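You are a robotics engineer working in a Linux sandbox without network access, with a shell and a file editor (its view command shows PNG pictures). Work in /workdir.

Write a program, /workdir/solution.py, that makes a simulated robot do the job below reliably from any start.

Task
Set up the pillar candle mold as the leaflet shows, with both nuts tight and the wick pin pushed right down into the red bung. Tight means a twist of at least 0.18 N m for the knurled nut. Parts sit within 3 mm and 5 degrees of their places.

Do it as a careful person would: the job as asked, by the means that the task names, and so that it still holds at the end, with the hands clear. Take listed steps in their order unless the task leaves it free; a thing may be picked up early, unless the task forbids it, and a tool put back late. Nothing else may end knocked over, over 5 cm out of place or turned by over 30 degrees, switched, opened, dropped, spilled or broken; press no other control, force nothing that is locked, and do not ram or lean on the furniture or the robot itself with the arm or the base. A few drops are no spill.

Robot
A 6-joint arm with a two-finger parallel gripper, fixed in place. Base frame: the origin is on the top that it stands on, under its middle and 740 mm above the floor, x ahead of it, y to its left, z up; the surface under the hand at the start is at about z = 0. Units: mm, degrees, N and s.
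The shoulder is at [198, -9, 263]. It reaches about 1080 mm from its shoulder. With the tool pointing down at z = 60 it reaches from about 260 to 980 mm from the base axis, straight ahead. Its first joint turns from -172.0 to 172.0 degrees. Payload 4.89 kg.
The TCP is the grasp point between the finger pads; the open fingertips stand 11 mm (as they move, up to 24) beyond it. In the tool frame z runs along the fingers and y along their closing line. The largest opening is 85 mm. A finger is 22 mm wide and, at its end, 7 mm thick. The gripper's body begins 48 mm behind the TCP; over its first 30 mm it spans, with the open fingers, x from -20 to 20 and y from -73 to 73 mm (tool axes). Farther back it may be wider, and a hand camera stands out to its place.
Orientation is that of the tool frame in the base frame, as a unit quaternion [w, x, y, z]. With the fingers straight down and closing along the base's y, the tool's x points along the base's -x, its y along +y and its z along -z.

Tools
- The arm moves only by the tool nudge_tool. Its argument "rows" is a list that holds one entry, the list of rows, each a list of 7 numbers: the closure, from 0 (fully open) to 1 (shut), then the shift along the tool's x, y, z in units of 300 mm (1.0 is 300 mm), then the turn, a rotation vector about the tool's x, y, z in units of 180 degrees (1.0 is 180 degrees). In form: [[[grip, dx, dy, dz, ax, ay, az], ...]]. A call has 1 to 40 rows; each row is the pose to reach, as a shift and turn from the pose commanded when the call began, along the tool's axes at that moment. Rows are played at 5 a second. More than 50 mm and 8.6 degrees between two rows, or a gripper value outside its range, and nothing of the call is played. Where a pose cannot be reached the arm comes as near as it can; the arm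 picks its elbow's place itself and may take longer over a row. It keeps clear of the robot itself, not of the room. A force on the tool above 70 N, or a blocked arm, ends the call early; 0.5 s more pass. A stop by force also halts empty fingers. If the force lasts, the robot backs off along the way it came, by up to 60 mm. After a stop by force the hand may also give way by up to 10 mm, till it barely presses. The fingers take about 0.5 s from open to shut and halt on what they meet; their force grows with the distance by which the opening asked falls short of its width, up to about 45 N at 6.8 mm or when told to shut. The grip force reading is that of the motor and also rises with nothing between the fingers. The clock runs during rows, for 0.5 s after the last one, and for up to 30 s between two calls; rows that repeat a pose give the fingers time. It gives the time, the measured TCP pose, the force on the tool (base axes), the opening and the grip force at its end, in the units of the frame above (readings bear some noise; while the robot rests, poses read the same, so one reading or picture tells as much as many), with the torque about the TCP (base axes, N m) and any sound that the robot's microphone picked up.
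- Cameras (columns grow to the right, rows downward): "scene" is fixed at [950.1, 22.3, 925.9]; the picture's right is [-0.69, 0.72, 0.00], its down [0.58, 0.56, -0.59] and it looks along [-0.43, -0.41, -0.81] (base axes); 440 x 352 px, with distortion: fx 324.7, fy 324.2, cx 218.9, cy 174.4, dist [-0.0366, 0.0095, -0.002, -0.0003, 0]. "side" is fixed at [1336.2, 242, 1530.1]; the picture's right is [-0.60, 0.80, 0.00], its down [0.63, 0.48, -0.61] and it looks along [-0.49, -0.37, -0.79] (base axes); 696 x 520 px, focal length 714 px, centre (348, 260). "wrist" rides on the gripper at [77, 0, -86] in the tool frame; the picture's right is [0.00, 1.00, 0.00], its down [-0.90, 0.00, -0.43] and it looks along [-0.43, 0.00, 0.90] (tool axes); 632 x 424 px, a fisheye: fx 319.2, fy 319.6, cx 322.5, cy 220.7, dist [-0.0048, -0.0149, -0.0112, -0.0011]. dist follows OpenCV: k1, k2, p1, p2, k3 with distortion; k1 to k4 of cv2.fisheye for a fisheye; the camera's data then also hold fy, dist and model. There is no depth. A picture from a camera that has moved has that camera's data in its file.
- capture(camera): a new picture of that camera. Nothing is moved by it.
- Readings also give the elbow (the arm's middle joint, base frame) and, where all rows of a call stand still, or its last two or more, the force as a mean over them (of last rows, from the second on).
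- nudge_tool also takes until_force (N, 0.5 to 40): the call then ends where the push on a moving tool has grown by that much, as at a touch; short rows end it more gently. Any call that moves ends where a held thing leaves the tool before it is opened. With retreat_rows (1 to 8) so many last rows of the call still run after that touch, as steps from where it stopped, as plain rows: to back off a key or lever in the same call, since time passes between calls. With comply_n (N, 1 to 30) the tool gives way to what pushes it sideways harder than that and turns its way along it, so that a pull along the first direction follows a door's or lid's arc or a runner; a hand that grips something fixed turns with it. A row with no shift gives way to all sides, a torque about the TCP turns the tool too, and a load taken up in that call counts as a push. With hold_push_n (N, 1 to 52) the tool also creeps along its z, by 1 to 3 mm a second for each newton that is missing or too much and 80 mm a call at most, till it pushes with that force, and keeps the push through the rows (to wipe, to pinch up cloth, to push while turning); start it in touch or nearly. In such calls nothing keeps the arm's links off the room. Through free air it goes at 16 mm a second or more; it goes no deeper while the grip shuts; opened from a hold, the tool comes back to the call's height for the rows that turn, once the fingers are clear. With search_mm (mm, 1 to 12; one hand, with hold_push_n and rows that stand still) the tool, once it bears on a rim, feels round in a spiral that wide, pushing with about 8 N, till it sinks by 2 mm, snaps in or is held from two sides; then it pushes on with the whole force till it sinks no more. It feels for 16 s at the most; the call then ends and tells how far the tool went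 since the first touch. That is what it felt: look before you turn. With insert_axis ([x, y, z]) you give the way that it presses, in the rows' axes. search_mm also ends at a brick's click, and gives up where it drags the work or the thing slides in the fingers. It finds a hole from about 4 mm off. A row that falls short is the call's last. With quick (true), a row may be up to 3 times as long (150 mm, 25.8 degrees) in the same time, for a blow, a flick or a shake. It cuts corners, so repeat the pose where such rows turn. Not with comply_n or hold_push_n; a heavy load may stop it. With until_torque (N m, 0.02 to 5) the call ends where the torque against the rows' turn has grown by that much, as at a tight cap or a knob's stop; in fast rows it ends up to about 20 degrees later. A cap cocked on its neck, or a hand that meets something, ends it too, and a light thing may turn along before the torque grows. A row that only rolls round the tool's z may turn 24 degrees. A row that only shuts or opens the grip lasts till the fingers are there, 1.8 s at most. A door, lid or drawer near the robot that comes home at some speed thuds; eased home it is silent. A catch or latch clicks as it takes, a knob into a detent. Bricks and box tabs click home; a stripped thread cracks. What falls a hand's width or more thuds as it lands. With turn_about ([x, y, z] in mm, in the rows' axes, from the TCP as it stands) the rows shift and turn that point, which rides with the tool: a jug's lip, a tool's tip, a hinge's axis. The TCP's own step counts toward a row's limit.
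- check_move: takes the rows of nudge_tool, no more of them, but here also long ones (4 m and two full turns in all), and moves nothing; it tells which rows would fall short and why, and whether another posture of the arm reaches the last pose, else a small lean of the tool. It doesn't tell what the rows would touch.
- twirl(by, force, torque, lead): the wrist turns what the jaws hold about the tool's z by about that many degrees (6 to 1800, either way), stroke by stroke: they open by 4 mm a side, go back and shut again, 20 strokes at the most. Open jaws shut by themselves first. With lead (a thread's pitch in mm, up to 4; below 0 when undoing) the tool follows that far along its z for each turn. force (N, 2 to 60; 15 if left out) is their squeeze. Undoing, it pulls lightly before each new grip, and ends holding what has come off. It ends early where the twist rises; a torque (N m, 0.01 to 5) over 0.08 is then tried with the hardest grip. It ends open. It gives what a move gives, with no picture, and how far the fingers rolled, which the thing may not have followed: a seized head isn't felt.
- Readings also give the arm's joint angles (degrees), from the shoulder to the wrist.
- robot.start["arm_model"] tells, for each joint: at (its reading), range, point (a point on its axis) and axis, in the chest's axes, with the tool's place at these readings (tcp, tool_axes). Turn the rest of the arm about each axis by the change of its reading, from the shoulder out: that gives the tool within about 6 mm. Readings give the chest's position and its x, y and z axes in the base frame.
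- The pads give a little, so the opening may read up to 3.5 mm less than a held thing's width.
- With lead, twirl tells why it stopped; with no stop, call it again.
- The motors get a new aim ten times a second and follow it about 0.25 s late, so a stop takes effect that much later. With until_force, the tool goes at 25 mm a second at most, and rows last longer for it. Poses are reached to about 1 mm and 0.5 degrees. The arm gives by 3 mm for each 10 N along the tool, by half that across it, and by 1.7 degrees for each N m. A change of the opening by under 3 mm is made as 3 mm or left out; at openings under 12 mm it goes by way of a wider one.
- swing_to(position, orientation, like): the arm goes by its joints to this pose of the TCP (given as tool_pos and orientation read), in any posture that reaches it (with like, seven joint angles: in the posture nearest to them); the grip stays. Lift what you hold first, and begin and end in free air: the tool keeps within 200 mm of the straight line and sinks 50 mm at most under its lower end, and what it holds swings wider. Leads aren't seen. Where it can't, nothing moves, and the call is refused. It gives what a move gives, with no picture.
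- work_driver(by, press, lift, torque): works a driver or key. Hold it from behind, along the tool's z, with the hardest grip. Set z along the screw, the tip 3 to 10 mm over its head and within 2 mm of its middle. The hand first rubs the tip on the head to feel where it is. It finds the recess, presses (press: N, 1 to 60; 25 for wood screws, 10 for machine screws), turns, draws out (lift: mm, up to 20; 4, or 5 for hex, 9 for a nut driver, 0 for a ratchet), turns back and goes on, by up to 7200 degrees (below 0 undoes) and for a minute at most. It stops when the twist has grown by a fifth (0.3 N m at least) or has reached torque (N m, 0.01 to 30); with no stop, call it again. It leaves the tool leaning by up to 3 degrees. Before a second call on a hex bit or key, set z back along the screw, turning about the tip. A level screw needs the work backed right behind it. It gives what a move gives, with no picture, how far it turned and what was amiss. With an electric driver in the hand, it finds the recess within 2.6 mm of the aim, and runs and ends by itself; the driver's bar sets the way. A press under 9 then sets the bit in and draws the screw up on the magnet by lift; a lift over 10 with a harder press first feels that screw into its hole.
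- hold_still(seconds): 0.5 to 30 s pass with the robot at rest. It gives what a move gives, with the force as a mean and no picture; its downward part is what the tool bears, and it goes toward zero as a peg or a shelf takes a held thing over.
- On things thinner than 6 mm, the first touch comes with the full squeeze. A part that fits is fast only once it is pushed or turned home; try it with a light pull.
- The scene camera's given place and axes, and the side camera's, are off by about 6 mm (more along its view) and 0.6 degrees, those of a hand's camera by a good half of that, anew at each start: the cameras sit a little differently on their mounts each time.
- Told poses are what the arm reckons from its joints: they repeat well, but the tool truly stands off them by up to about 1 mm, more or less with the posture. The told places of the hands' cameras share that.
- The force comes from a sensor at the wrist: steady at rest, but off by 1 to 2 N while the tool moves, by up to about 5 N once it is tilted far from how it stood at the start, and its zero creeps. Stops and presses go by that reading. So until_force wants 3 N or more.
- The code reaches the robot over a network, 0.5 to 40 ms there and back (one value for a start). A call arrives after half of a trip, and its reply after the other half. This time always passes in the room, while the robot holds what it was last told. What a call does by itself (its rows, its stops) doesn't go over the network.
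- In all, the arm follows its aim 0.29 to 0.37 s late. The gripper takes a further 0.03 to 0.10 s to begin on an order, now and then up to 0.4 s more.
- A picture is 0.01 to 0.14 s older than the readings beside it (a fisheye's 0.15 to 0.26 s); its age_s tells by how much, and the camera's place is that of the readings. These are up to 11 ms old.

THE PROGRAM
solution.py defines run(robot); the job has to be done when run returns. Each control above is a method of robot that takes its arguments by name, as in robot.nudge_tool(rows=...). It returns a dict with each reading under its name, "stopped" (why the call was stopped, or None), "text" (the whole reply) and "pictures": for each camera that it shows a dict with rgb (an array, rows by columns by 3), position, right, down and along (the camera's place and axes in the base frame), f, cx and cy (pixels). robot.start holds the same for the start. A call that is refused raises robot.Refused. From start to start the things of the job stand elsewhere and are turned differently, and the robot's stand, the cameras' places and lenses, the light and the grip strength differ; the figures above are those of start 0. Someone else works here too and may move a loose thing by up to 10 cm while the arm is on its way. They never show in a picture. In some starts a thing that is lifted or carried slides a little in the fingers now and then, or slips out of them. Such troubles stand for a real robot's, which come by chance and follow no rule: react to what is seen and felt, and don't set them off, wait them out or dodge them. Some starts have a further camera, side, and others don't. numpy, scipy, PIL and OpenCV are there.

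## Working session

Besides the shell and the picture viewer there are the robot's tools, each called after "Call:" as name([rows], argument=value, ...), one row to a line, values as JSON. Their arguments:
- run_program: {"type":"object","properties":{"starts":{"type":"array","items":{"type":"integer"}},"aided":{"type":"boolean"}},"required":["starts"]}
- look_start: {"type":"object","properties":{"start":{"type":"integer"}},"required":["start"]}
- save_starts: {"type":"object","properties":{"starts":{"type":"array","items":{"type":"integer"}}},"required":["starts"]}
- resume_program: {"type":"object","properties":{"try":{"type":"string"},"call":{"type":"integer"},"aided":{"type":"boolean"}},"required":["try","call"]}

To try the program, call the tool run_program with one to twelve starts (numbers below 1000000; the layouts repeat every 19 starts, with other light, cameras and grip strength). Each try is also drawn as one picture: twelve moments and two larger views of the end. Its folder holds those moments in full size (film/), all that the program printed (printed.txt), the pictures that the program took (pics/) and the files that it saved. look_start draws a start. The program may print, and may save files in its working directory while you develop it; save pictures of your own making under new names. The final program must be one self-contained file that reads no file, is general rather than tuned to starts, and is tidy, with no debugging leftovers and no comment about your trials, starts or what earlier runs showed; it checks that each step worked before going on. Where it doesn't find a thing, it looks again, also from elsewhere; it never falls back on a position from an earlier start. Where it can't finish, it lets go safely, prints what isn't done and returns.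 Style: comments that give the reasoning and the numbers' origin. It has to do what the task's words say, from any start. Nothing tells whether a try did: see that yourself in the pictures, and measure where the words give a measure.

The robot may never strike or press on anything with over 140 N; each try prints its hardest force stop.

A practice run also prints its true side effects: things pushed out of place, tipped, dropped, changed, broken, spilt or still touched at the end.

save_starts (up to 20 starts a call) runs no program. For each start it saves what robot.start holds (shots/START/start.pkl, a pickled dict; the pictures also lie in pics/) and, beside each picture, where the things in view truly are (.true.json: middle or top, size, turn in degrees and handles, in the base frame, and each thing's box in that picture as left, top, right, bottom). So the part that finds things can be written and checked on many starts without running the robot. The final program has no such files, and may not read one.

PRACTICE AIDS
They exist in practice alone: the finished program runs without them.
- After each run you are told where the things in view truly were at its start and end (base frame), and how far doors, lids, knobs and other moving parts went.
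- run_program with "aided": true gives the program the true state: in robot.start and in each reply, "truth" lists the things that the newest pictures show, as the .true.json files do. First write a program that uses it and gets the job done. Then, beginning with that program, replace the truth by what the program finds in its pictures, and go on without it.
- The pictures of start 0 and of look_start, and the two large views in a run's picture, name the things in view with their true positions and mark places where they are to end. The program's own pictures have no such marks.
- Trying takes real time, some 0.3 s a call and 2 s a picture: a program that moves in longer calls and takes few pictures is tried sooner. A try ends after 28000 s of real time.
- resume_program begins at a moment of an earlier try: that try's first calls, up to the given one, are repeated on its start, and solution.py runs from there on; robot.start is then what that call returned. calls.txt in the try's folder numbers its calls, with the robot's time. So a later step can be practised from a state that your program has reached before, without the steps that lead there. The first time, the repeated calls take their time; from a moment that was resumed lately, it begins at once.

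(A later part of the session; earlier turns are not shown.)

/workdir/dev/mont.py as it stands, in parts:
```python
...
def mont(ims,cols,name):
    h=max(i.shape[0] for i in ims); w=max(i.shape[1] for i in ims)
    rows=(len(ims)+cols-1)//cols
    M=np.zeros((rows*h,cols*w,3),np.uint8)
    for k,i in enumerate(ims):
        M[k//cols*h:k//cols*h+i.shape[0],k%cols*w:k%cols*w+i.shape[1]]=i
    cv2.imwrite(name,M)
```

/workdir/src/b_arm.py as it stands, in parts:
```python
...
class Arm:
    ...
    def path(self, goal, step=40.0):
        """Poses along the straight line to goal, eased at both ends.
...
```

```bash
cd /workdir && ls && ls src dev runs | head -80 && cat src/a_head.py && cat src/b_arm.py
```

```text
dev
pics
runs
shots
solution.py
src
start0
tmp
dev:
collect.py
geo.py
lib0.py
mont.py

runs:
002_start0
003_start0
004_start0
005_start0
006_start0
007_start0
008_start0
009_start0
009_start100
009_start120
009_start140
009_start160
009_start180
009_start20
009_start200
009_start220
009_start40
009_start60
009_start80

src:
a_head.py
b_arm.py
import itertools

import cv2
import numpy as np
from scipy import ndimage
from scipy.optimize import least_squares
from scipy.spatial.transform import Rotation

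UP = np.array([0.0, 0.0, 1.0])


class Trouble(Exception):
    """A step cannot be finished; the message says what is amiss."""


# ---------------------------------------------------------------- frames

def frame(position=(0, 0, 0), rotation=None):
    """A 4 x 4 pose."""
    T = np.eye(4)
    T[:len(position), 3] = position
    if rotation is not None:
        T[:3, :3] = rotation
    return T


def turn(axis, degrees):
    """A pose that only turns, about "x", "y", "z" or a unit vector."""
    axis = np.eye(3)["xyz".index(axis)] if isinstance(axis, str) else np.asarray(axis, float)
    return frame(rotation=cv2.Rodrigues(axis * np.radians(degrees))[0])


def upright(x, y, z=0.0, yaw=0.0):
    return frame((x, y, z)) @ turn("z", yaw)


def hanging(position, yaw, pitch=0.0):
    """Tool pose with the fingers down and the camera's side toward yaw.

    A positive pitch swings the fingertips toward the camera's side."""
    return frame(position) @ turn("z", yaw) @ turn("x", 180) @ turn("y", pitch)


def shifted(T, dx=0.0, dy=0.0, dz=0.0):
    return frame((dx, dy, dz)) @ T


def at_height(T, z):
    return shifted(T, dz=z - T[2, 3])


def apply(T, points):
    return np.asarray(points, float) @ T[:3, :3].T + T[:3, 3]


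def inverse(T):
    return frame(-T[:3, :3].T @ T[:3, 3], T[:3, :3].T)


def rotvec(T):
    return Rotation.from_matrix(T[:3, :3]).as_rotvec(degrees=True)


def yaw_of(T):
    return np.degrees(np.arctan2(T[1, 0], T[0, 0]))


def lean_of(T):
    """Angle between a pose's z and the vertical."""
    return np.degrees(np.arccos(np.clip(T[2, 2], -1, 1)))


def wrap(degrees):
    return (degrees + 180.0) % 360.0 - 180.0


def distance(A, B):
    """Level distance between two poses."""
    return float(np.hypot(*(A[:2, 3] - B[:2, 3])))


# ---------------------------------------------------------------- the arm

MAX_OPENING = 85.0


def fingertip(opening):
    """How far the fingertips stand beyond the TCP.

    The fingers swing on 57 mm links: 11 mm when open, 24 mm when shut."""
    return np.sqrt(57.0 ** 2 - (opening / 2 - 5.3) ** 2) - 32.5


class Kinematics:
    """Reach checks with the joint axes that the robot tells at the start."""

    def __init__(self, start):
        model = start["arm_model"]
        chest = frame(start["chest position"], np.array(start["chest axes"], float).T)
        self.used = [i for i, axis in enumerate(model["axis"]) if np.any(axis)]
        self.home = np.array(model["at"], float)[self.used]
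        self.range = np.array(model["range"], float)[self.used]
        self.points = apply(chest, np.array(model["point"])[self.used])
        axes = np.array(model["axis"], float)[self.used] @ chest[:3, :3].T
        self.axes = axes / np.linalg.norm(axes, axis=1, keepdims=True)
        self.tool = measured_pose(start)
        self.foot = self.points[0, :2]

    def forward(self, joints):
        """The tool's pose, and a point and a direction for each joint."""
        T, points, axes = np.eye(4), [], []
        for point, axis, angle in zip(self.points, self.axes, joints - self.home):
            points.append(apply(T, point))
            axes.append(T[:3, :3] @ axis)
            R = turn(axis, angle)
            R[:3, 3] = point - R[:3, :3] @ point
            T = T @ R
        return T @ self.tool, np.array(points), np.array(axes)

    def bearing(self, T):
        return np.degrees(np.arctan2(T[1, 3] - self.foot[1], T[0, 3] - self.foot[0]))

    def solve(self, T):
        """Joint angles for T in the starting posture, or None when out of reach."""
        joints = self.home.copy()
        swing = wrap(self.bearing(T) - self.bearing(self.tool))
        joints[0] += swing
        joints[-1] += swing - yaw_of(T) + yaw_of(self.tool)
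        for _ in range(40):
            now, points, axes = self.forward(joints)
            # A turn of one radian counts as 300 mm, about the wrist's length.
            error = np.r_[T[:3, 3] - now[:3, 3], 300 * np.radians(rotvec(T @ inverse(now)))]
            if np.abs(error).max() < 0.2:
                break
            J = np.c_[np.cross(axes, now[:3, 3] - points), 300 * axes].T
            step = np.degrees(np.linalg.solve(J.T @ J + 20 * np.eye(6), J.T @ error))
            joints += step * min(1.0, 20 / np.abs(step).max())
        else:
            return None
        joints[-1] = wrap(joints[-1])
        # The elbow keeps 14 degrees off full stretch, where small steps get jerky.
        low, high = self.range[:, 0] + [3, 3, 12, 3, 3, 6], self.range[:, 1] - [3, 3, 3, 3, 3, 6]
        return joints if np.all((joints > low) & (joints < high)) else None


def measured_pose(reading):
    w, x, y, z = reading["orientation"]
    return frame(reading["tool_pos"], Rotation.from_quat([x, y, z, w]).as_matrix())


class Arm:
    """Moves to poses in the base frame.

    Rows are relative to the commanded pose, which is not reported, so it is
    tracked here. The measured pose scatters round it by about 0.6 mm and only
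    stands in for it after calls that moved the tool by themselves."""

    def __init__(self, robot):
        self.robot = robot
        self.kinematics = Kinematics(robot.start)
        self.reading = robot.start
        self.pose = measured_pose(robot.start)
        self.exact = False
        self.opening = min(robot.start["grip_width"], MAX_OPENING)

    @property
    def measured(self):
        return measured_pose(self.reading)

    @property
    def width(self):
        return self.reading["grip_width"]

    @property
    def force(self):
        return np.array(self.reading.get("mean force", self.reading["ft_force"]), float)

    @property
    def joints(self):
        return np.array(self.reading["joint angles"], float)[self.kinematics.used]

    def adopt(self, reading):
        self.reading, self.pose, self.exact = reading, measured_pose(reading), False

    def play(self, poses, **options):
        """Runs through the poses; returns why it was stopped, or None."""
        for first in range(0, len(poses), 40):
            part, begin = poses[first:first + 40], self.pose
            steps = [inverse(begin) @ T for T in part]
            rows = [[float(v) for v in (1 - self.opening / MAX_OPENING, *S[:3, 3] / 300, *rotvec(S) / 180)]
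                    for S in steps]
            self.reading = self.robot.nudge_tool(rows=[rows], **options)
            stopped, miss = self.reading["stopped"], inverse(part[-1]) @ self.measured
            way = part[-1][:3, 3] - begin[:3, 3]
            if stopped and "row's line" in stopped and np.linalg.norm(way) > 0:
                gone = (self.measured[:3, 3] - begin[:3, 3]) @ way / (way @ way)
                self.pose = shifted(begin, *(gone * way))
            elif (stopped or "hold_push_n" in options
                  or np.linalg.norm(miss[:3, 3]) > 3 or np.linalg.norm(rotvec(miss)) > 1.5):
                self.adopt(self.reading)
            else:
                self.pose = part[-1]
            if stopped:
                return stopped
        return None

    def path(self, goal, step=40.0):
        """Poses along the straight line to goal, eased at both ends.

        The turn about the vertical goes the way that the last joint's range allows."""
        spin = wrap(yaw_of(goal) - yaw_of(self.pose))
        joints = self.kinematics.solve(goal)
        if joints is not None:
            needed = (joints[0] - self.joints[0]) - (joints[-1] - self.joints[-1])
            spin += 360 * round((needed - spin) / 360)
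        way = goal[:3, 3] - self.pose[:3, 3]
        tilt = rotvec(inverse(turn("z", spin) @ self.pose) @ goal)
        # Easing makes the middle rows 1.5 times the mean; a row may turn 8.6 degrees.
        count = int(np.ceil(1.5 * max(np.linalg.norm(way) / step, (abs(spin) + np.linalg.norm(tilt)) / 8.3, 0.1)))
        poses = []
        for u in np.arange(1, count + 1) / count:
            u = u * u * (3 - 2 * u)
            T = turn("z", spin * u) @ self.pose @ frame(rotation=Rotation.from_rotvec(tilt * u, degrees=True).as_matrix())
            T[:3, 3] = self.pose[:3, 3] + way * u
            poses.append(T)
        return poses

    def move(self, goal, step=40.0, rest=0):
        """A move through free air, with rest rows of standing still at its end."""
        return self.play(self.path(goal, step) + [goal] * rest)

    def settle(self):
        """In free air: makes the commanded pose exactly known again, by an absolute move."""
        if not self.exact:
            x, y, z, w = (float(v) for v in Rotation.from_matrix(self.pose[:3, :3]).as_quat())
            self.reading = self.robot.swing_to(position=[float(v) for v in self.pose[:3, 3]],
                                               orientation=[w, x, y, z], like=self.reading["joint angles"])
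            self.exact = True

    def feel(self, z, force=4.0, step=2.0):
        """Goes straight down toward height z; true when something was met first."""
        goal, depth = at_height(self.pose, z), self.pose[2, 3] - z
        count = max(1, int(np.ceil(abs(depth) / step)))
        poses = [shifted(goal, dz=depth * (1 - k / count)) for k in range(1, count + 1)]
        return self.play(poses, until_force=force) is not None

    def push(self, force, rows=6, **options):
        """Presses straight down with a steady force."""
        down = [float(v) for v in -self.pose[2, :3]]
        return self.play([self.pose] * rows, hold_push_n=force, insert_axis=down, **options)

    def grip(self, opening):
        self.opening = float(np.clip(opening, 0, MAX_OPENING))
        self.play([self.pose] * 2)

    def twirl(self, degrees, torque, lead):
        """Turns the nut between the jaws; returns the angle rolled and the reason for a stop."""
        self.adopt(self.robot.twirl(by=degrees, force=20, torque=torque, lead=lead))
        self.opening = min(self.width, MAX_OPENING)
        return self.reading.get("fingers rolled", 0.0), self.reading["stopped"]
```

```bash
cd /workdir && cat dev/collect.py && cat dev/geo.py && cat dev/mont.py
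```

```text
import pickle
def run(robot):
    arm=Arm(robot); K=arm.kinematics
    T={}
    def see(o):
        for t in o.get('truth',[]): T[(t['name'],tuple(np.round(np.array(t['centre'])/30)))]=t
    see(robot.start)
    pin=[t for t in T.values() if t['name']=='wick pin'][0]
    plate=upright(*pin['centre'][:2],0,pin['yaw'])@frame((-199.3,-80.4,0))
    log={'start':robot.start,'plate':plate}
    def snap(n):
        o=robot.capture(camera='wrist'); see(o); o['arm']=dict(arm.reading); log[n]=o
    def go(G):
        for k in range(12):
            if K.solve(G) is not None: break
            b=np.radians(K.bearing(G)); s=-1 if np.hypot(G[0,3]-60,G[1,3])>500 else 1
            G=shifted(G,s*15*np.cos(b),s*15*np.sin(b))
        else: print('unreachable'); return False
        r=arm.move(G,rest=2); e=inverse(G)@arm.measured
        if r or np.linalg.norm(e[:3,3])>2: print('miss',r,e[:3,3],rotvec(e),arm.joints,K.solve(G))
        return True
    go(at_height(arm.pose,max(340,arm.pose[2,3])))
    c=np.mean([t['centre'] for t in T.values() if t['name'] in('silicone bung','clamp bar')],0)
    b=K.bearing(frame(c))
    go(hanging((c[0],c[1],340),b+180,8)); arm.settle(); snap('first')
    y=yaw_of(plate)-90
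    for k,u in enumerate([-200,0,200]):
        go(hanging(apply(plate,(u,-30,330)),y,8)); snap(f's{k}')
    go(hanging(apply(plate,(0,0,300)),b+180))
    for k,j in enumerate([-135,-45,45,135]):
        go(hanging(apply(plate,(0,0,170)),K.bearing(plate)+170+j)); snap(f'c{k}')
    go(at_height(arm.pose,300))
    for k,t in enumerate(list(T.values())):
        if t['name'][-4:] in ('bung','tube','llar',' bar',' nut',' pin'):
            P=frame(t['centre']); G=hanging((*t['centre'][:2],200 if t['name']=='wick pin' else 175),K.bearing(P)+170)
            go(at_height(arm.pose,230))
            if go(at_height(G,230)) and go(G): snap(f'p{k}_'+t['name'].split()[-1])
    log['truth']=list(T.values())
    pickle.dump(log,open('log.pkl','wb'))
import numpy as np, cv2, pickle, json
def project(c,P):
    P=np.asarray(P,float)-np.asarray(c['position'],float)
    x=P@np.asarray(c['right']); y=P@np.asarray(c['down']); z=P@np.asarray(c['along'])
    k=c.get('dist'); fy=c.get('fy',c['f'])
    if c.get('model')=='fisheye':
        r=np.hypot(x,y)+1e-9; t=np.arctan2(r,z); t2=t*t
        s=t*(1+t2*(k[0]+t2*(k[1]+t2*(k[2]+t2*k[3]))))/r
        s=np.where(t>1.25,1e3,s)
        u,v=x*s,y*s
    else:
        z=np.maximum(z,1e-3);u,v=x/z,y/z
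        if k is not None:
            r2=u*u+v*v; s=1+r2*(k[0]+r2*(k[1]+r2*k[4]))
            u,v=u*s+2*k[2]*u*v+k[3]*(r2+2*u*u), v*s+k[2]*(r2+2*v*v)+2*k[3]*u*v
    return np.stack([u*c['f']+c['cx'],v*fy+c['cy']],-1)
def ray(c,uv):
    uv=np.asarray(uv,float); k=c.get('dist')
    u=(uv[...,0]-c['cx'])/c['f']; v=(uv[...,1]-c['cy'])/c.get('fy',c['f'])
    if c.get('model')=='fisheye':
        r=np.hypot(u,v)+1e-12; t=r.copy() if hasattr(r,'copy') else r
        for _ in range(10):
            t2=t*t; t=r/(1+t2*(k[0]+t2*(k[1]+t2*(k[2]+t2*k[3]))))
        d=np.stack([u/r*np.sin(t),v/r*np.sin(t),np.cos(t)],-1)
    else:
        a,b=u,v
        if k is not None:
            for _ in range(8):
                r2=a*a+b*b; s=1+r2*(k[0]+r2*(k[1]+r2*k[4]))
                a,b=(u-2*k[2]*a*b-k[3]*(r2+2*a*a))/s,(v-k[2]*(r2+2*b*b)-2*k[3]*a*b)/s
        d=np.stack([a,b,np.ones_like(a)],-1); d/=np.linalg.norm(d,axis=-1,keepdims=True)
    return d@np.array([c['right'],c['down'],c['along']])
def onz(c,uv,z):
    d=ray(c,uv); p=np.asarray(c['position']); return p+d*((z-p[2])/d[...,2])[...,None]
def plane(c,o,ex,ey,w,h,res):
    U,V=np.meshgrid(np.arange(-w/2,w/2,res),np.arange(-h/2,h/2,res))
    P=np.asarray(o,float)+U[...,None]*np.asarray(ex,float)+V[...,None]*np.asarray(ey,float)
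    uv=project(c,P).astype(np.float32)
    return cv2.remap(c['rgb'],uv[...,0],uv[...,1],cv2.INTER_CUBIC)
def tri(cs,uvs):
    A=np.zeros((3,3));b=np.zeros(3)
    for c,uv in zip(cs,uvs):
        d=ray(c,uv);M=np.eye(3)-np.outer(d,d);A+=M;b+=M@np.asarray(c['position'])
    return np.linalg.solve(A,b)
def L(run,n,cam='wrist'):
    return pickle.load(open(f'runs/{run}/{n}.pkl','rb'))['pictures'][cam]
def circ(c,r,z,n=72):
    a=np.linspace(0,2*np.pi,n,endpoint=False); return np.c_[c[0]+r*np.cos(a),c[1]+r*np.sin(a),np.full(n,z)]
def zoom(c,P,half,pts=(),s=5,gamma=.8):
    u=project(c,np.array(P,float)); o=u-half
    M=np.array([[s,0,-o[0]*s],[0,s,-o[1]*s]])
    im=cv2.warpAffine(c['rgb'],M,(int(2*half*s),int(2*half*s)),flags=cv2.INTER_CUBIC)[:,:,::-1]
    im=(255*(im/255.)**gamma).astype(np.uint8).copy()
    for Q in pts:
        for q in (project(c,Q)-o)*s: cv2.circle(im,(int(q[0]*16),int(q[1]*16)),14,(0,255,0),-1,cv2.LINE_AA,4)
    return im
import pickle,cv2,numpy as np,json,sys
def mont(ims,cols,name):
    h=max(i.shape[0] for i in ims); w=max(i.shape[1] for i in ims)
    rows=(len(ims)+cols-1)//cols
    M=np.zeros((rows*h,cols*w,3),np.uint8)
    for k,i in enumerate(ims):
        M[k//cols*h:k//cols*h+i.shape[0],k%cols*w:k%cols*w+i.shape[1]]=i
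    cv2.imwrite(name,M)
```

Call:
run_program(starts=[240,260,280,300,320,340,360], aided=true)

```text
start 240: the program ran to its end; ended at 85 s after 48 calls; force stops 0; side effects: none; picture: runs/010_start240/film.png
truly, at the start (base frame, mm): silicone bung middle [797.0, -179.0, 9.0], turned 57.0 degrees; clear mold tube middle [908.0, -321.0, 45.0], turned 164.0 degrees; pouring collar middle [814.0, -384.0, 11.0], turned -100.0 degrees; clamp bar middle [496.0, -256.0, 5.0], turned -6.0 degrees; wick pin middle [401.0, -415.0, 73.0], turned 180.0 degrees; knurled nut middle [464.0, -366.0, 8.0], turned 24.0 degrees; knurled nut middle [384.0, -315.0, 8.0], turned 44.0 degrees; leaflet middle [574.0, -630.0, 133.0], turned 180.0 degrees
truly, at the end (base frame, mm): silicone bung middle [797.0, -179.0, 9.0], turned 57.0 degrees; clear mold tube middle [908.0, -321.0, 45.0], turned 164.0 degrees; pouring collar middle [814.0, -384.0, 11.0], turned -100.0 degrees; clamp bar middle [496.0, -256.0, 5.0], turned -6.0 degrees; wick pin middle [401.0, -415.0, 73.0], turned 180.0 degrees; knurled nut middle [464.0, -366.0, 8.0], turned 24.0 degrees; knurled nut middle [384.0, -315.0, 8.0], turned 44.0 degrees; leaflet middle [574.0, -630.0, 133.0], turned 180.0 degrees

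start 260: the program ran to its end; ended at 88 s after 48 calls; force stops 0; side effects: none; picture: runs/010_start260/film.png
truly, at the start (base frame, mm): silicone bung middle [184.0, -433.0, 9.0], turned 113.0 degrees; clear mold tube middle [483.0, -345.0, 45.0], turned -146.0 degrees; pouring collar middle [361.0, -364.0, 11.0], turned -126.0 degrees; clamp bar middle [151.0, -601.0, 5.0], turned 146.0 degrees; wick pin middle [415.0, -799.0, 73.0], turned -90.0 degrees; knurled nut middle [416.0, -714.0, 8.0], turned 96.0 degrees; knurled nut middle [250.0, -913.0, 8.0], turned -171.0 degrees; leaflet middle [573.0, -653.0, 133.0], turned -91.0 degrees
truly, at the end (base frame, mm): silicone bung middle [184.0, -433.0, 9.0], turned 113.0 degrees; clear mold tube middle [483.0, -345.0, 45.0], turned -146.0 degrees; pouring collar middle [361.0, -364.0, 11.0], turned -126.0 degrees; clamp bar middle [151.0, -601.0, 5.0], turned 146.0 degrees; wick pin middle [415.0, -799.0, 73.0], turned -90.0 degrees; knurled nut middle [416.0, -714.0, 8.0], turned 96.0 degrees; knurled nut middle [250.0, -913.0, 8.0], turned -171.0 degrees; leaflet middle [573.0, -653.0, 133.0], turned -91.0 degrees

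start 280: the program ran to its end; ended at 87 s after 48 calls; force stops 0; side effects: none; picture: runs/010_start280/film.png
truly, at the start (base frame, mm): silicone bung middle [571.0, -321.0, 9.0], turned -47.0 degrees; clear mold tube middle [495.0, -46.0, 45.0], turned -77.0 degrees; pouring collar middle [445.0, -263.0, 11.0], turned 31.0 degrees; clamp bar middle [569.0, -184.0, 5.0], turned -41.0 degrees; wick pin middle [859.0, -272.0, 73.0], turned -45.0 degrees; knurled nut middle [963.0, -282.0, 8.0], turned 100.0 degrees; knurled nut middle [810.0, -352.0, 8.0], turned 156.0 degrees
truly, at the end (base frame, mm): silicone bung middle [571.0, -321.0, 9.0], turned -47.0 degrees; clear mold tube middle [495.0, -46.0, 45.0], turned -77.0 degrees; pouring collar middle [445.0, -263.0, 11.0], turned 31.0 degrees; clamp bar middle [569.0, -184.0, 5.0], turned -41.0 degrees; wick pin middle [859.0, -272.0, 73.0], turned -45.0 degrees; knurled nut middle [963.0, -282.0, 8.0], turned 100.0 degrees; knurled nut middle [810.0, -352.0, 8.0], turned 156.0 degrees; leaflet middle [831.0, -33.0, 133.0], turned -52.0 degrees

start 300: the program ran to its end; ended at 83 s after 48 calls; force stops 0; side effects: none; picture: runs/010_start300/film.png
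truly, at the start (base frame, mm): silicone bung middle [757.0, -270.0, 9.0], turned 89.0 degrees; clear mold tube middle [968.0, -130.0, 45.0], turned -136.0 degrees; pouring collar middle [758.0, -83.0, 11.0], turned 131.0 degrees; clamp bar middle [492.0, -135.0, 5.0], turned 25.0 degrees; wick pin middle [401.0, -365.0, 73.0], turned 180.0 degrees; knurled nut middle [385.0, -284.0, 8.0], turned -23.0 degrees; knurled nut middle [453.0, -347.0, 8.0], turned 21.0 degrees
truly, at the end (base frame, mm): silicone bung middle [757.0, -270.0, 9.0], turned 89.0 degrees; clear mold tube middle [968.0, -130.0, 45.0], turned -136.0 degrees; pouring collar middle [758.0, -83.0, 11.0], turned 131.0 degrees; clamp bar middle [492.0, -135.0, 5.0], turned 25.0 degrees; wick pin middle [401.0, -365.0, 73.0], turned 180.0 degrees; knurled nut middle [385.0, -284.0, 8.0], turned -23.0 degrees; knurled nut middle [453.0, -347.0, 8.0], turned 21.0 degrees; leaflet middle [505.0, -541.0, 133.0], turned 180.0 degrees

start 320: the program ran to its end; ended at 87 s after 48 calls; force stops 0; side effects: none; picture: runs/010_start320/film.png
truly, at the start (base frame, mm): silicone bung middle [503.0, -115.0, 9.0], turned -11.0 degrees; clear mold tube middle [448.0, -2.0, 45.0], turned 21.0 degrees; pouring collar middle [691.0, -114.0, 11.0], turned 26.0 degrees; clamp bar middle [675.0, -410.0, 5.0], turned -61.0 degrees; wick pin middle [859.0, -272.0, 73.0], turned -45.0 degrees; knurled nut middle [601.0, -335.0, 8.0], turned 28.0 degrees; knurled nut middle [752.0, -329.0, 8.0], turned 148.0 degrees; leaflet middle [788.0, 22.0, 133.0], turned -48.0 degrees
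truly, at the end (base frame, mm): silicone bung middle [503.0, -115.0, 9.0], turned -11.0 degrees; clear mold tube middle [448.0, -2.0, 45.0], turned 21.0 degrees; pouring collar middle [691.0, -114.0, 11.0], turned 26.0 degrees; clamp bar middle [675.0, -410.0, 5.0], turned -61.0 degrees; wick pin middle [859.0, -272.0, 73.0], turned -45.0 degrees; knurled nut middle [601.0, -335.0, 8.0], turned 28.0 degrees; knurled nut middle [752.0, -329.0, 8.0], turned 148.0 degrees; leaflet middle [788.0, 22.0, 133.0], turned -48.0 degrees

start 340: the program ran to its end; ended at 89 s after 48 calls; force stops 0; side effects: none; picture: runs/010_start340/film.png
truly, at the start (base frame, mm): silicone bung middle [899.0, -223.0, 9.0], turned 74.0 degrees; clear mold tube middle [620.0, -445.0, 45.0], turned -61.0 degrees; pouring collar middle [752.0, -423.0, 11.0], turned -167.0 degrees; clamp bar middle [469.0, -238.0, 5.0], turned 6.0 degrees; wick pin middle [401.0, -415.0, 73.0], turned 180.0 degrees; knurled nut middle [534.0, -439.0, 8.0], turned 145.0 degrees; knurled nut middle [309.0, -287.0, 8.0], turned -177.0 degrees
truly, at the end (base frame, mm): silicone bung middle [899.0, -223.0, 9.0], turned 74.0 degrees; clear mold tube middle [620.0, -445.0, 45.0], turned -61.0 degrees; pouring collar middle [752.0, -423.0, 11.0], turned -167.0 degrees; clamp bar middle [469.0, -238.0, 5.0], turned 6.0 degrees; wick pin middle [401.0, -415.0, 73.0], turned 180.0 degrees; knurled nut middle [534.0, -439.0, 8.0], turned 145.0 degrees; knurled nut middle [309.0, -287.0, 8.0], turned -177.0 degrees; leaflet middle [577.0, -628.0, 133.0], turned 179.0 degrees

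start 360: the program ran to its end; ended at 90 s after 48 calls; force stops 0; side effects: none; picture: runs/010_start360/film.png
truly, at the start (base frame, mm): silicone bung middle [459.0, -281.0, 9.0], turned 57.0 degrees; clear mold tube middle [273.0, -75.0, 45.0], turned -69.0 degrees; pouring collar middle [530.0, -42.0, 11.0], turned 93.0 degrees; clamp bar middle [556.0, -353.0, 5.0], turned -15.0 degrees; wick pin middle [788.0, -272.0, 73.0], turned -45.0 degrees; knurled nut middle [687.0, -264.0, 8.0], turned 69.0 degrees; knurled nut middle [809.0, -377.0, 8.0], turned 157.0 degrees; leaflet middle [859.0, -56.0, 133.0], turned -46.0 degrees
truly, at the end (base frame, mm): silicone bung middle [459.0, -281.0, 9.0], turned 57.0 degrees; clear mold tube middle [273.0, -75.0, 45.0], turned -69.0 degrees; pouring collar middle [530.0, -42.0, 11.0], turned 93.0 degrees; clamp bar middle [556.0, -353.0, 5.0], turned -15.0 degrees; wick pin middle [788.0, -272.0, 73.0], turned -45.0 degrees; knurled nut middle [687.0, -264.0, 8.0], turned 69.0 degrees; knurled nut middle [809.0, -377.0, 8.0], turned 157.0 degrees; leaflet middle [859.0, -56.0, 133.0], turned -46.0 degrees; short cream pillar candle middle [1216.0, -364.0, 30.0], turned -60.0 degrees
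```

```bash
cd /workdir && cat > tmp/v1.py <<'E'
import sys; sys.path.insert(0,'dev')
from geo import *; from mont import mont
import glob
log=pickle.load(open('runs/009_start40/log.pkl','rb'))
print([k for k in log])
ims=[log[k]['pictures']['wrist']['rgb'][:,:,::-1] for k in ['first','s0','s1','s2','c0','c1','c2','c3']]
ims.append(log['start']['pictures']['scene']['rgb'][:,:,::-1])
mont(ims,3,'tmp/a.png')
print({k:v for k,v in log['first']['pictures']['wrist'].items() if k!='rgb'})
print(log['truth'])
E
python3 tmp/v1.py
```

```text
['start', 'plate', 'first', 's0', 's1', 's2', 'c0', 'c1', 'c2', 'c3', 'p0_bung', 'p1_tube', 'p2_collar', 'p3_bar', 'p4_pin', 'p5_nut', 'p6_nut', 'truth']
{'position': array([392.5, -72.4, 436.7]), 'right': array([ 0.2126,  0.9771, -0.003 ]), 'down': array([ 0.9317, -0.2018,  0.3017]), 'along': array([ 0.2942, -0.067 , -0.9534]), 'f': 319.2, 'cx': 322.5, 'cy': 220.7, 'fy': 319.6, 'dist': array([-0.0048, -0.0149, -0.0112, -0.0011]), 'model': 'fisheye', 'age_s': 0.184}
[{'name': 'silicone bung', 'centre': [548.0, -70.0, 9.0], 'size': [56.0, 56.0, 18.0], 'yaw': -20.0, 'tilt': 0, 'foot_top_z': [0.0, 18.0]}, {'name': 'clear mold tube', 'centre': [667.0, -114.0, 45.0], 'size': [54.0, 54.0, 90.0], 'yaw': 156.0, 'tilt': 0, 'foot_top_z': [0.0, 90.0]}, {'name': 'pouring collar', 'centre': [797.0, -244.0, 11.0], 'size': [58.0, 58.0, 22.0], 'yaw': 112.0, 'tilt': 0, 'foot_top_z': [0.0, 22.0]}, {'name': 'clamp bar', 'centre': [363.0, -104.0, 5.0], 'size': [138.0, 22.0, 10.0], 'yaw': 61.0, 'tilt': 0, 'foot_top_z': [0.0, 10.0]}, {'name': 'wick pin', 'centre': [301.0, -315.0, 73.0], 'size': [16.0, 16.0, 135.0], 'yaw': 180.0, 'tilt': 1, 'foot_top_z': [6.0, 141.0]}, {'name': 'knurled nut', 'centre': [334.0, -216.0, 8.0], 'size': [28.0, 28.0, 16.0], 'yaw': -23.0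, 'tilt': 0, 'foot_top_z': [0.0, 16.0]}, {'name': 'knurled nut', 'centre': [273.0, -364.0, 8.0], 'size': [28.0, 28.0, 16.0], 'yaw': 56.0, 'tilt': 0, 'foot_top_z': [0.0, 16.0]}, {'name': 'leaflet', 'centre': [550.0, -470.0, 133.0], 'size': [420.0, 193.0, 265.0], 'yaw': 173.0, 'tilt': 0, 'foot_top_z': [0.0, 265.0]}, {'name': 'short cream pillar candle', 'centre': [-67.0, -552.0, 30.0], 'size': [48.0, 48.0, 60.0], 'yaw': 165.0, 'tilt': 0, 'foot_top_z': [0.0, 60.0]}]
```

View /workdir/tmp/a.png

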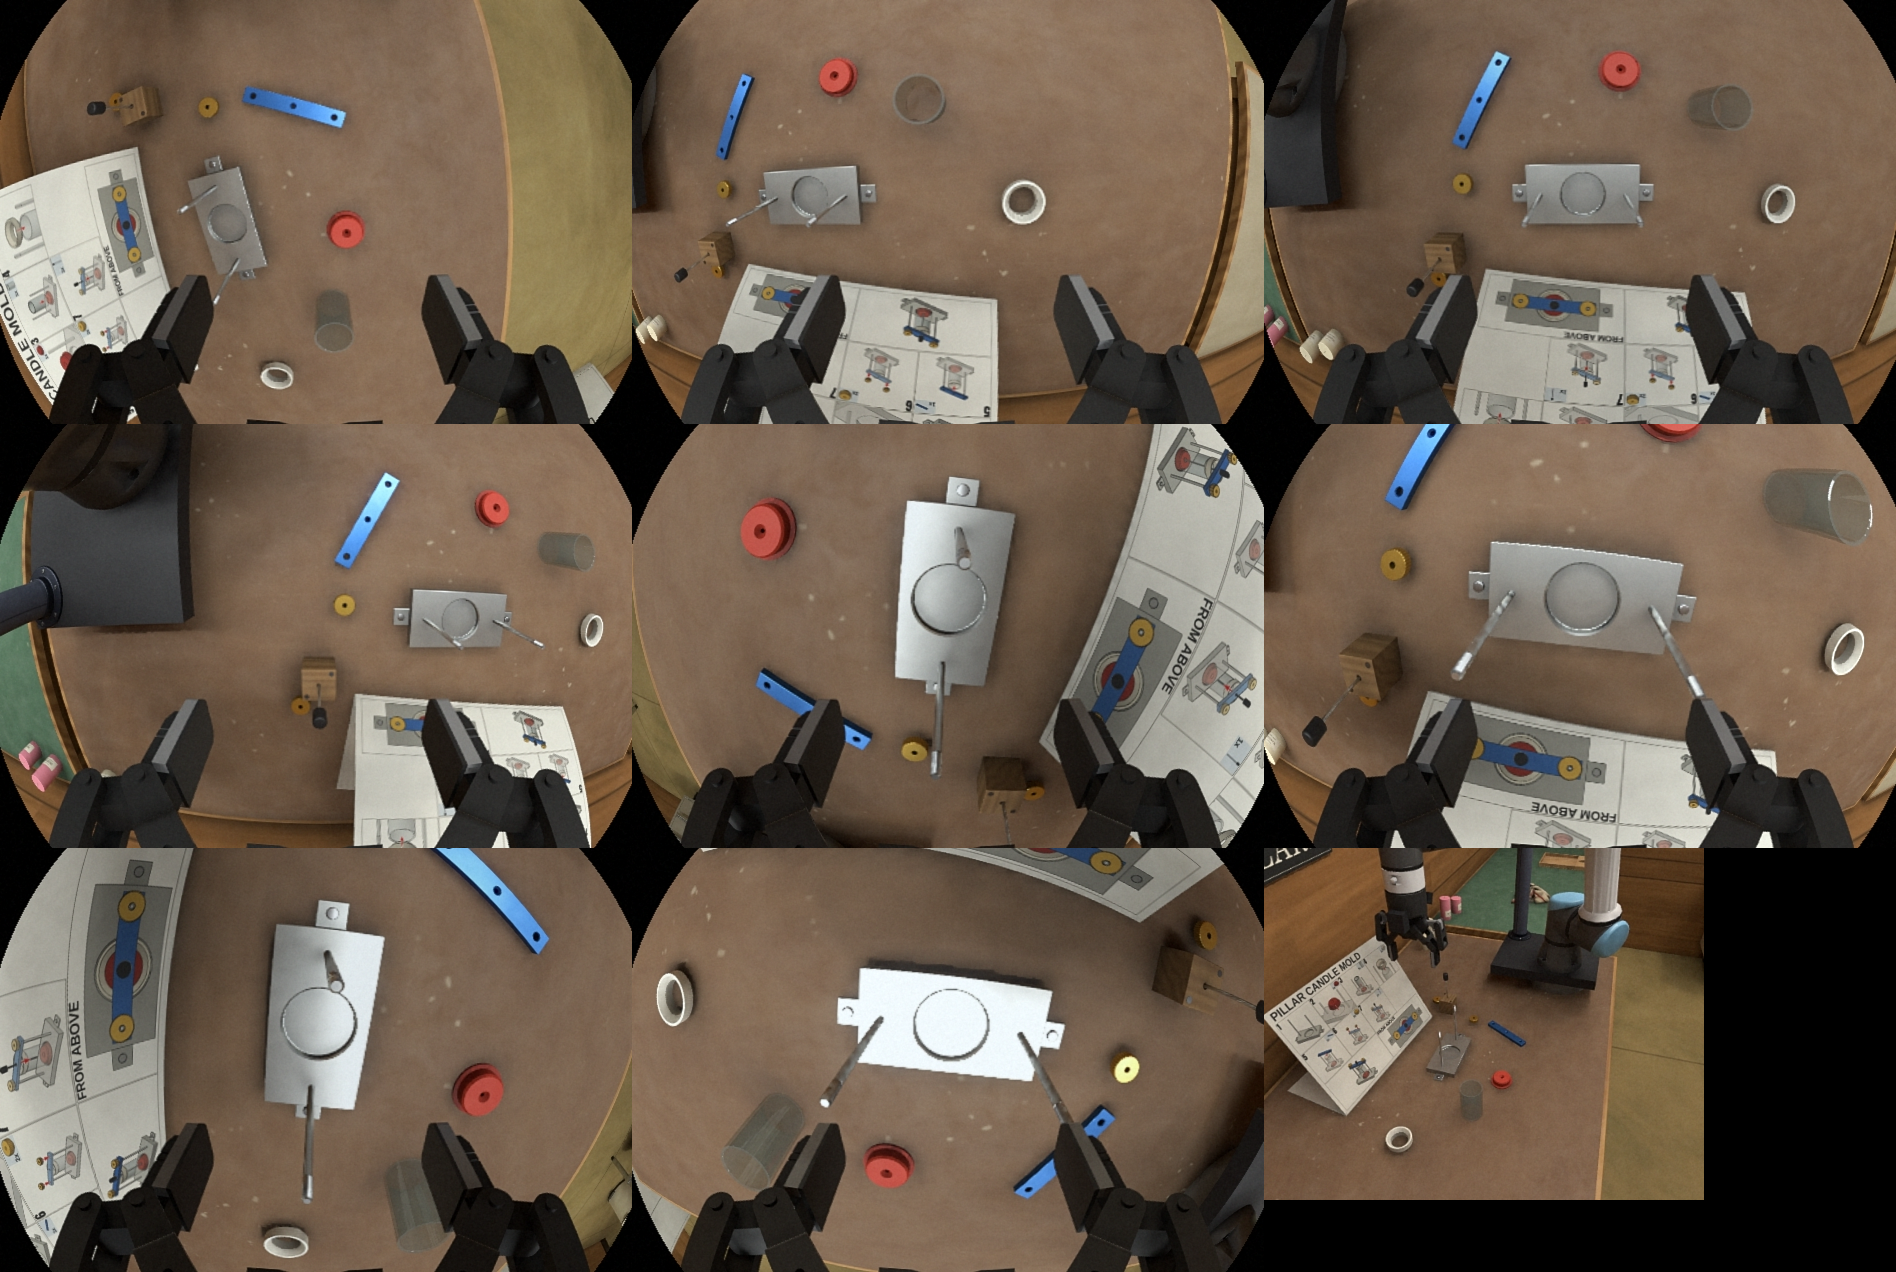

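```bash
cd /workdir && cat > dev/data.py <<'E'
import glob,pickle,re
def logs():
    fs=glob.glob('runs/009_start*/log.pkl')+glob.glob('runs/010_start*/log.pkl')
    fs.sort(key=lambda f:int(re.search(r'start(\d+)',f).group(1)))
    for f in fs: yield int(re.search(r'start(\d+)',f).group(1)),pickle.load(open(f,'rb'))
E
cat > tmp/v1.py <<'E'
import sys; sys.path.insert(0,'dev')
from geo import *; from mont import mont; from data import logs
ims=[];sc=[]
for s,log in logs():
    ims.append(cv2.resize(log['s1']['pictures']['wrist']['rgb'][:,:,::-1],None,fx=.62,fy=.62,interpolation=cv2.INTER_AREA))
    p=log['start']['pictures']
    sc.append(cv2.resize(p['scene']['rgb'][:,:,::-1],None,fx=.85,fy=.85,interpolation=cv2.INTER_AREA))
    print(s,list(p),p['scene']['position'],p['scene']['rgb'].shape,p['wrist']['f'],p['wrist']['rgb'].shape,p['wrist'].get('model'),log['start']['tool_pos'])
mont(ims,5,'tmp/a.png');mont(sc,5,'tmp/b.png')
E
python3 tmp/v1.py
```

```text
0 ['scene', 'wrist', 'side'] [950.1  22.3 925.9] (352, 440, 3) 319.2 (424, 632, 3) fisheye [163.5, -472.0, 369.1]
20 ['scene', 'wrist', 'side'] [1023.   149.4  837.7] (352, 440, 3) 319.2 (424, 632, 3) fisheye [156.6, -459.4, 359.7]
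40 ['scene', 'wrist', 'side'] [1216.2   83.6  767.9] (352, 440, 3) 319.2 (424, 632, 3) fisheye [588.3, -260.2, 362.9]
60 ['scene', 'wrist', 'side'] [974.5  76.2 821.9] (352, 440, 3) 319.2 (424, 632, 3) fisheye [611.7, 27.7, 362.0]
80 ['scene', 'wrist', 'side'] [ -143.7 -1362.6  1056. ] (352, 440, 3) 319.2 (424, 632, 3) fisheye [155.3, -524.9, 369.3]
100 ['scene', 'wrist', 'side'] [1167.8  272.7 1010.5] (352, 440, 3) 319.2 (424, 632, 3) fisheye [240.3, -460.7, 333.8]
120 ['scene', 'wrist', 'side'] [ 686.3 -996.   820.6] (352, 440, 3) 319.2 (424, 632, 3) fisheye [473.3, -330.9, 406.3]
140 ['scene', 'wrist', 'side'] [1136.1  -78.9  832.7] (352, 440, 3) 319.2 (424, 632, 3) fisheye [500.3, -374.8, 361.7]
160 ['scene', 'wrist', 'side'] [1228.8  164.2  669.9] (352, 440, 3) 319.2 (424, 632, 3) fisheye [457.9, -173.9, 367.4]
180 ['scene', 'wrist', 'side'] [1008.9   11.5  890.8] (352, 440, 3) 319.2 (424, 632, 3) fisheye [492.7, -376.1, 336.5]
200 ['scene', 'wrist', 'side'] [  655.7 -1078.1   738.9] (352, 440, 3) 319.2 (424, 632, 3) fisheye [519.4, -355.4, 387.7]
220 ['scene', 'wrist', 'side'] [995.1  74.6 776.7] (352, 440, 3) 319.2 (424, 632, 3) fisheye [210.5, -609.8, 308.9]
240 ['scene', 'wrist', 'side'] [1218.7  261.6 1218.5] (352, 440, 3) 319.2 (424, 632, 3) fisheye [298.0, -548.2, 385.1]
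260 ['scene', 'wrist', 'side'] [  -73.3 -1025.9   885.9] (352, 440, 3) 319.2 (424, 632, 3) fisheye [351.9, -421.3, 375.9]
280 ['scene', 'wrist', 'side'] [  638.7 -1078.7   677. ] (352, 440, 3) 319.2 (424, 632, 3) fisheye [361.0, -352.5, 402.1]
300 ['scene', 'wrist', 'side'] [1385.2   45.4  776.4] (352, 440, 3) 319.2 (424, 632, 3) fisheye [613.1, -62.5, 310.9]
320 ['scene', 'wrist', 'side'] [ 662.1 -760.9  777.9] (352, 440, 3) 319.2 (424, 632, 3) fisheye [463.7, -142.2, 318.5]
340 ['scene', 'wrist', 'side'] [1267.7  107.5  617.9] (352, 440, 3) 319.2 (424, 632, 3) fisheye [347.3, -338.6, 348.5]
360 ['scene', 'wrist', 'side'] [ 650.4 -879.3  774.7] (352, 440, 3) 319.2 (424, 632, 3) fisheye [613.1, 97.5, 307.2]
```

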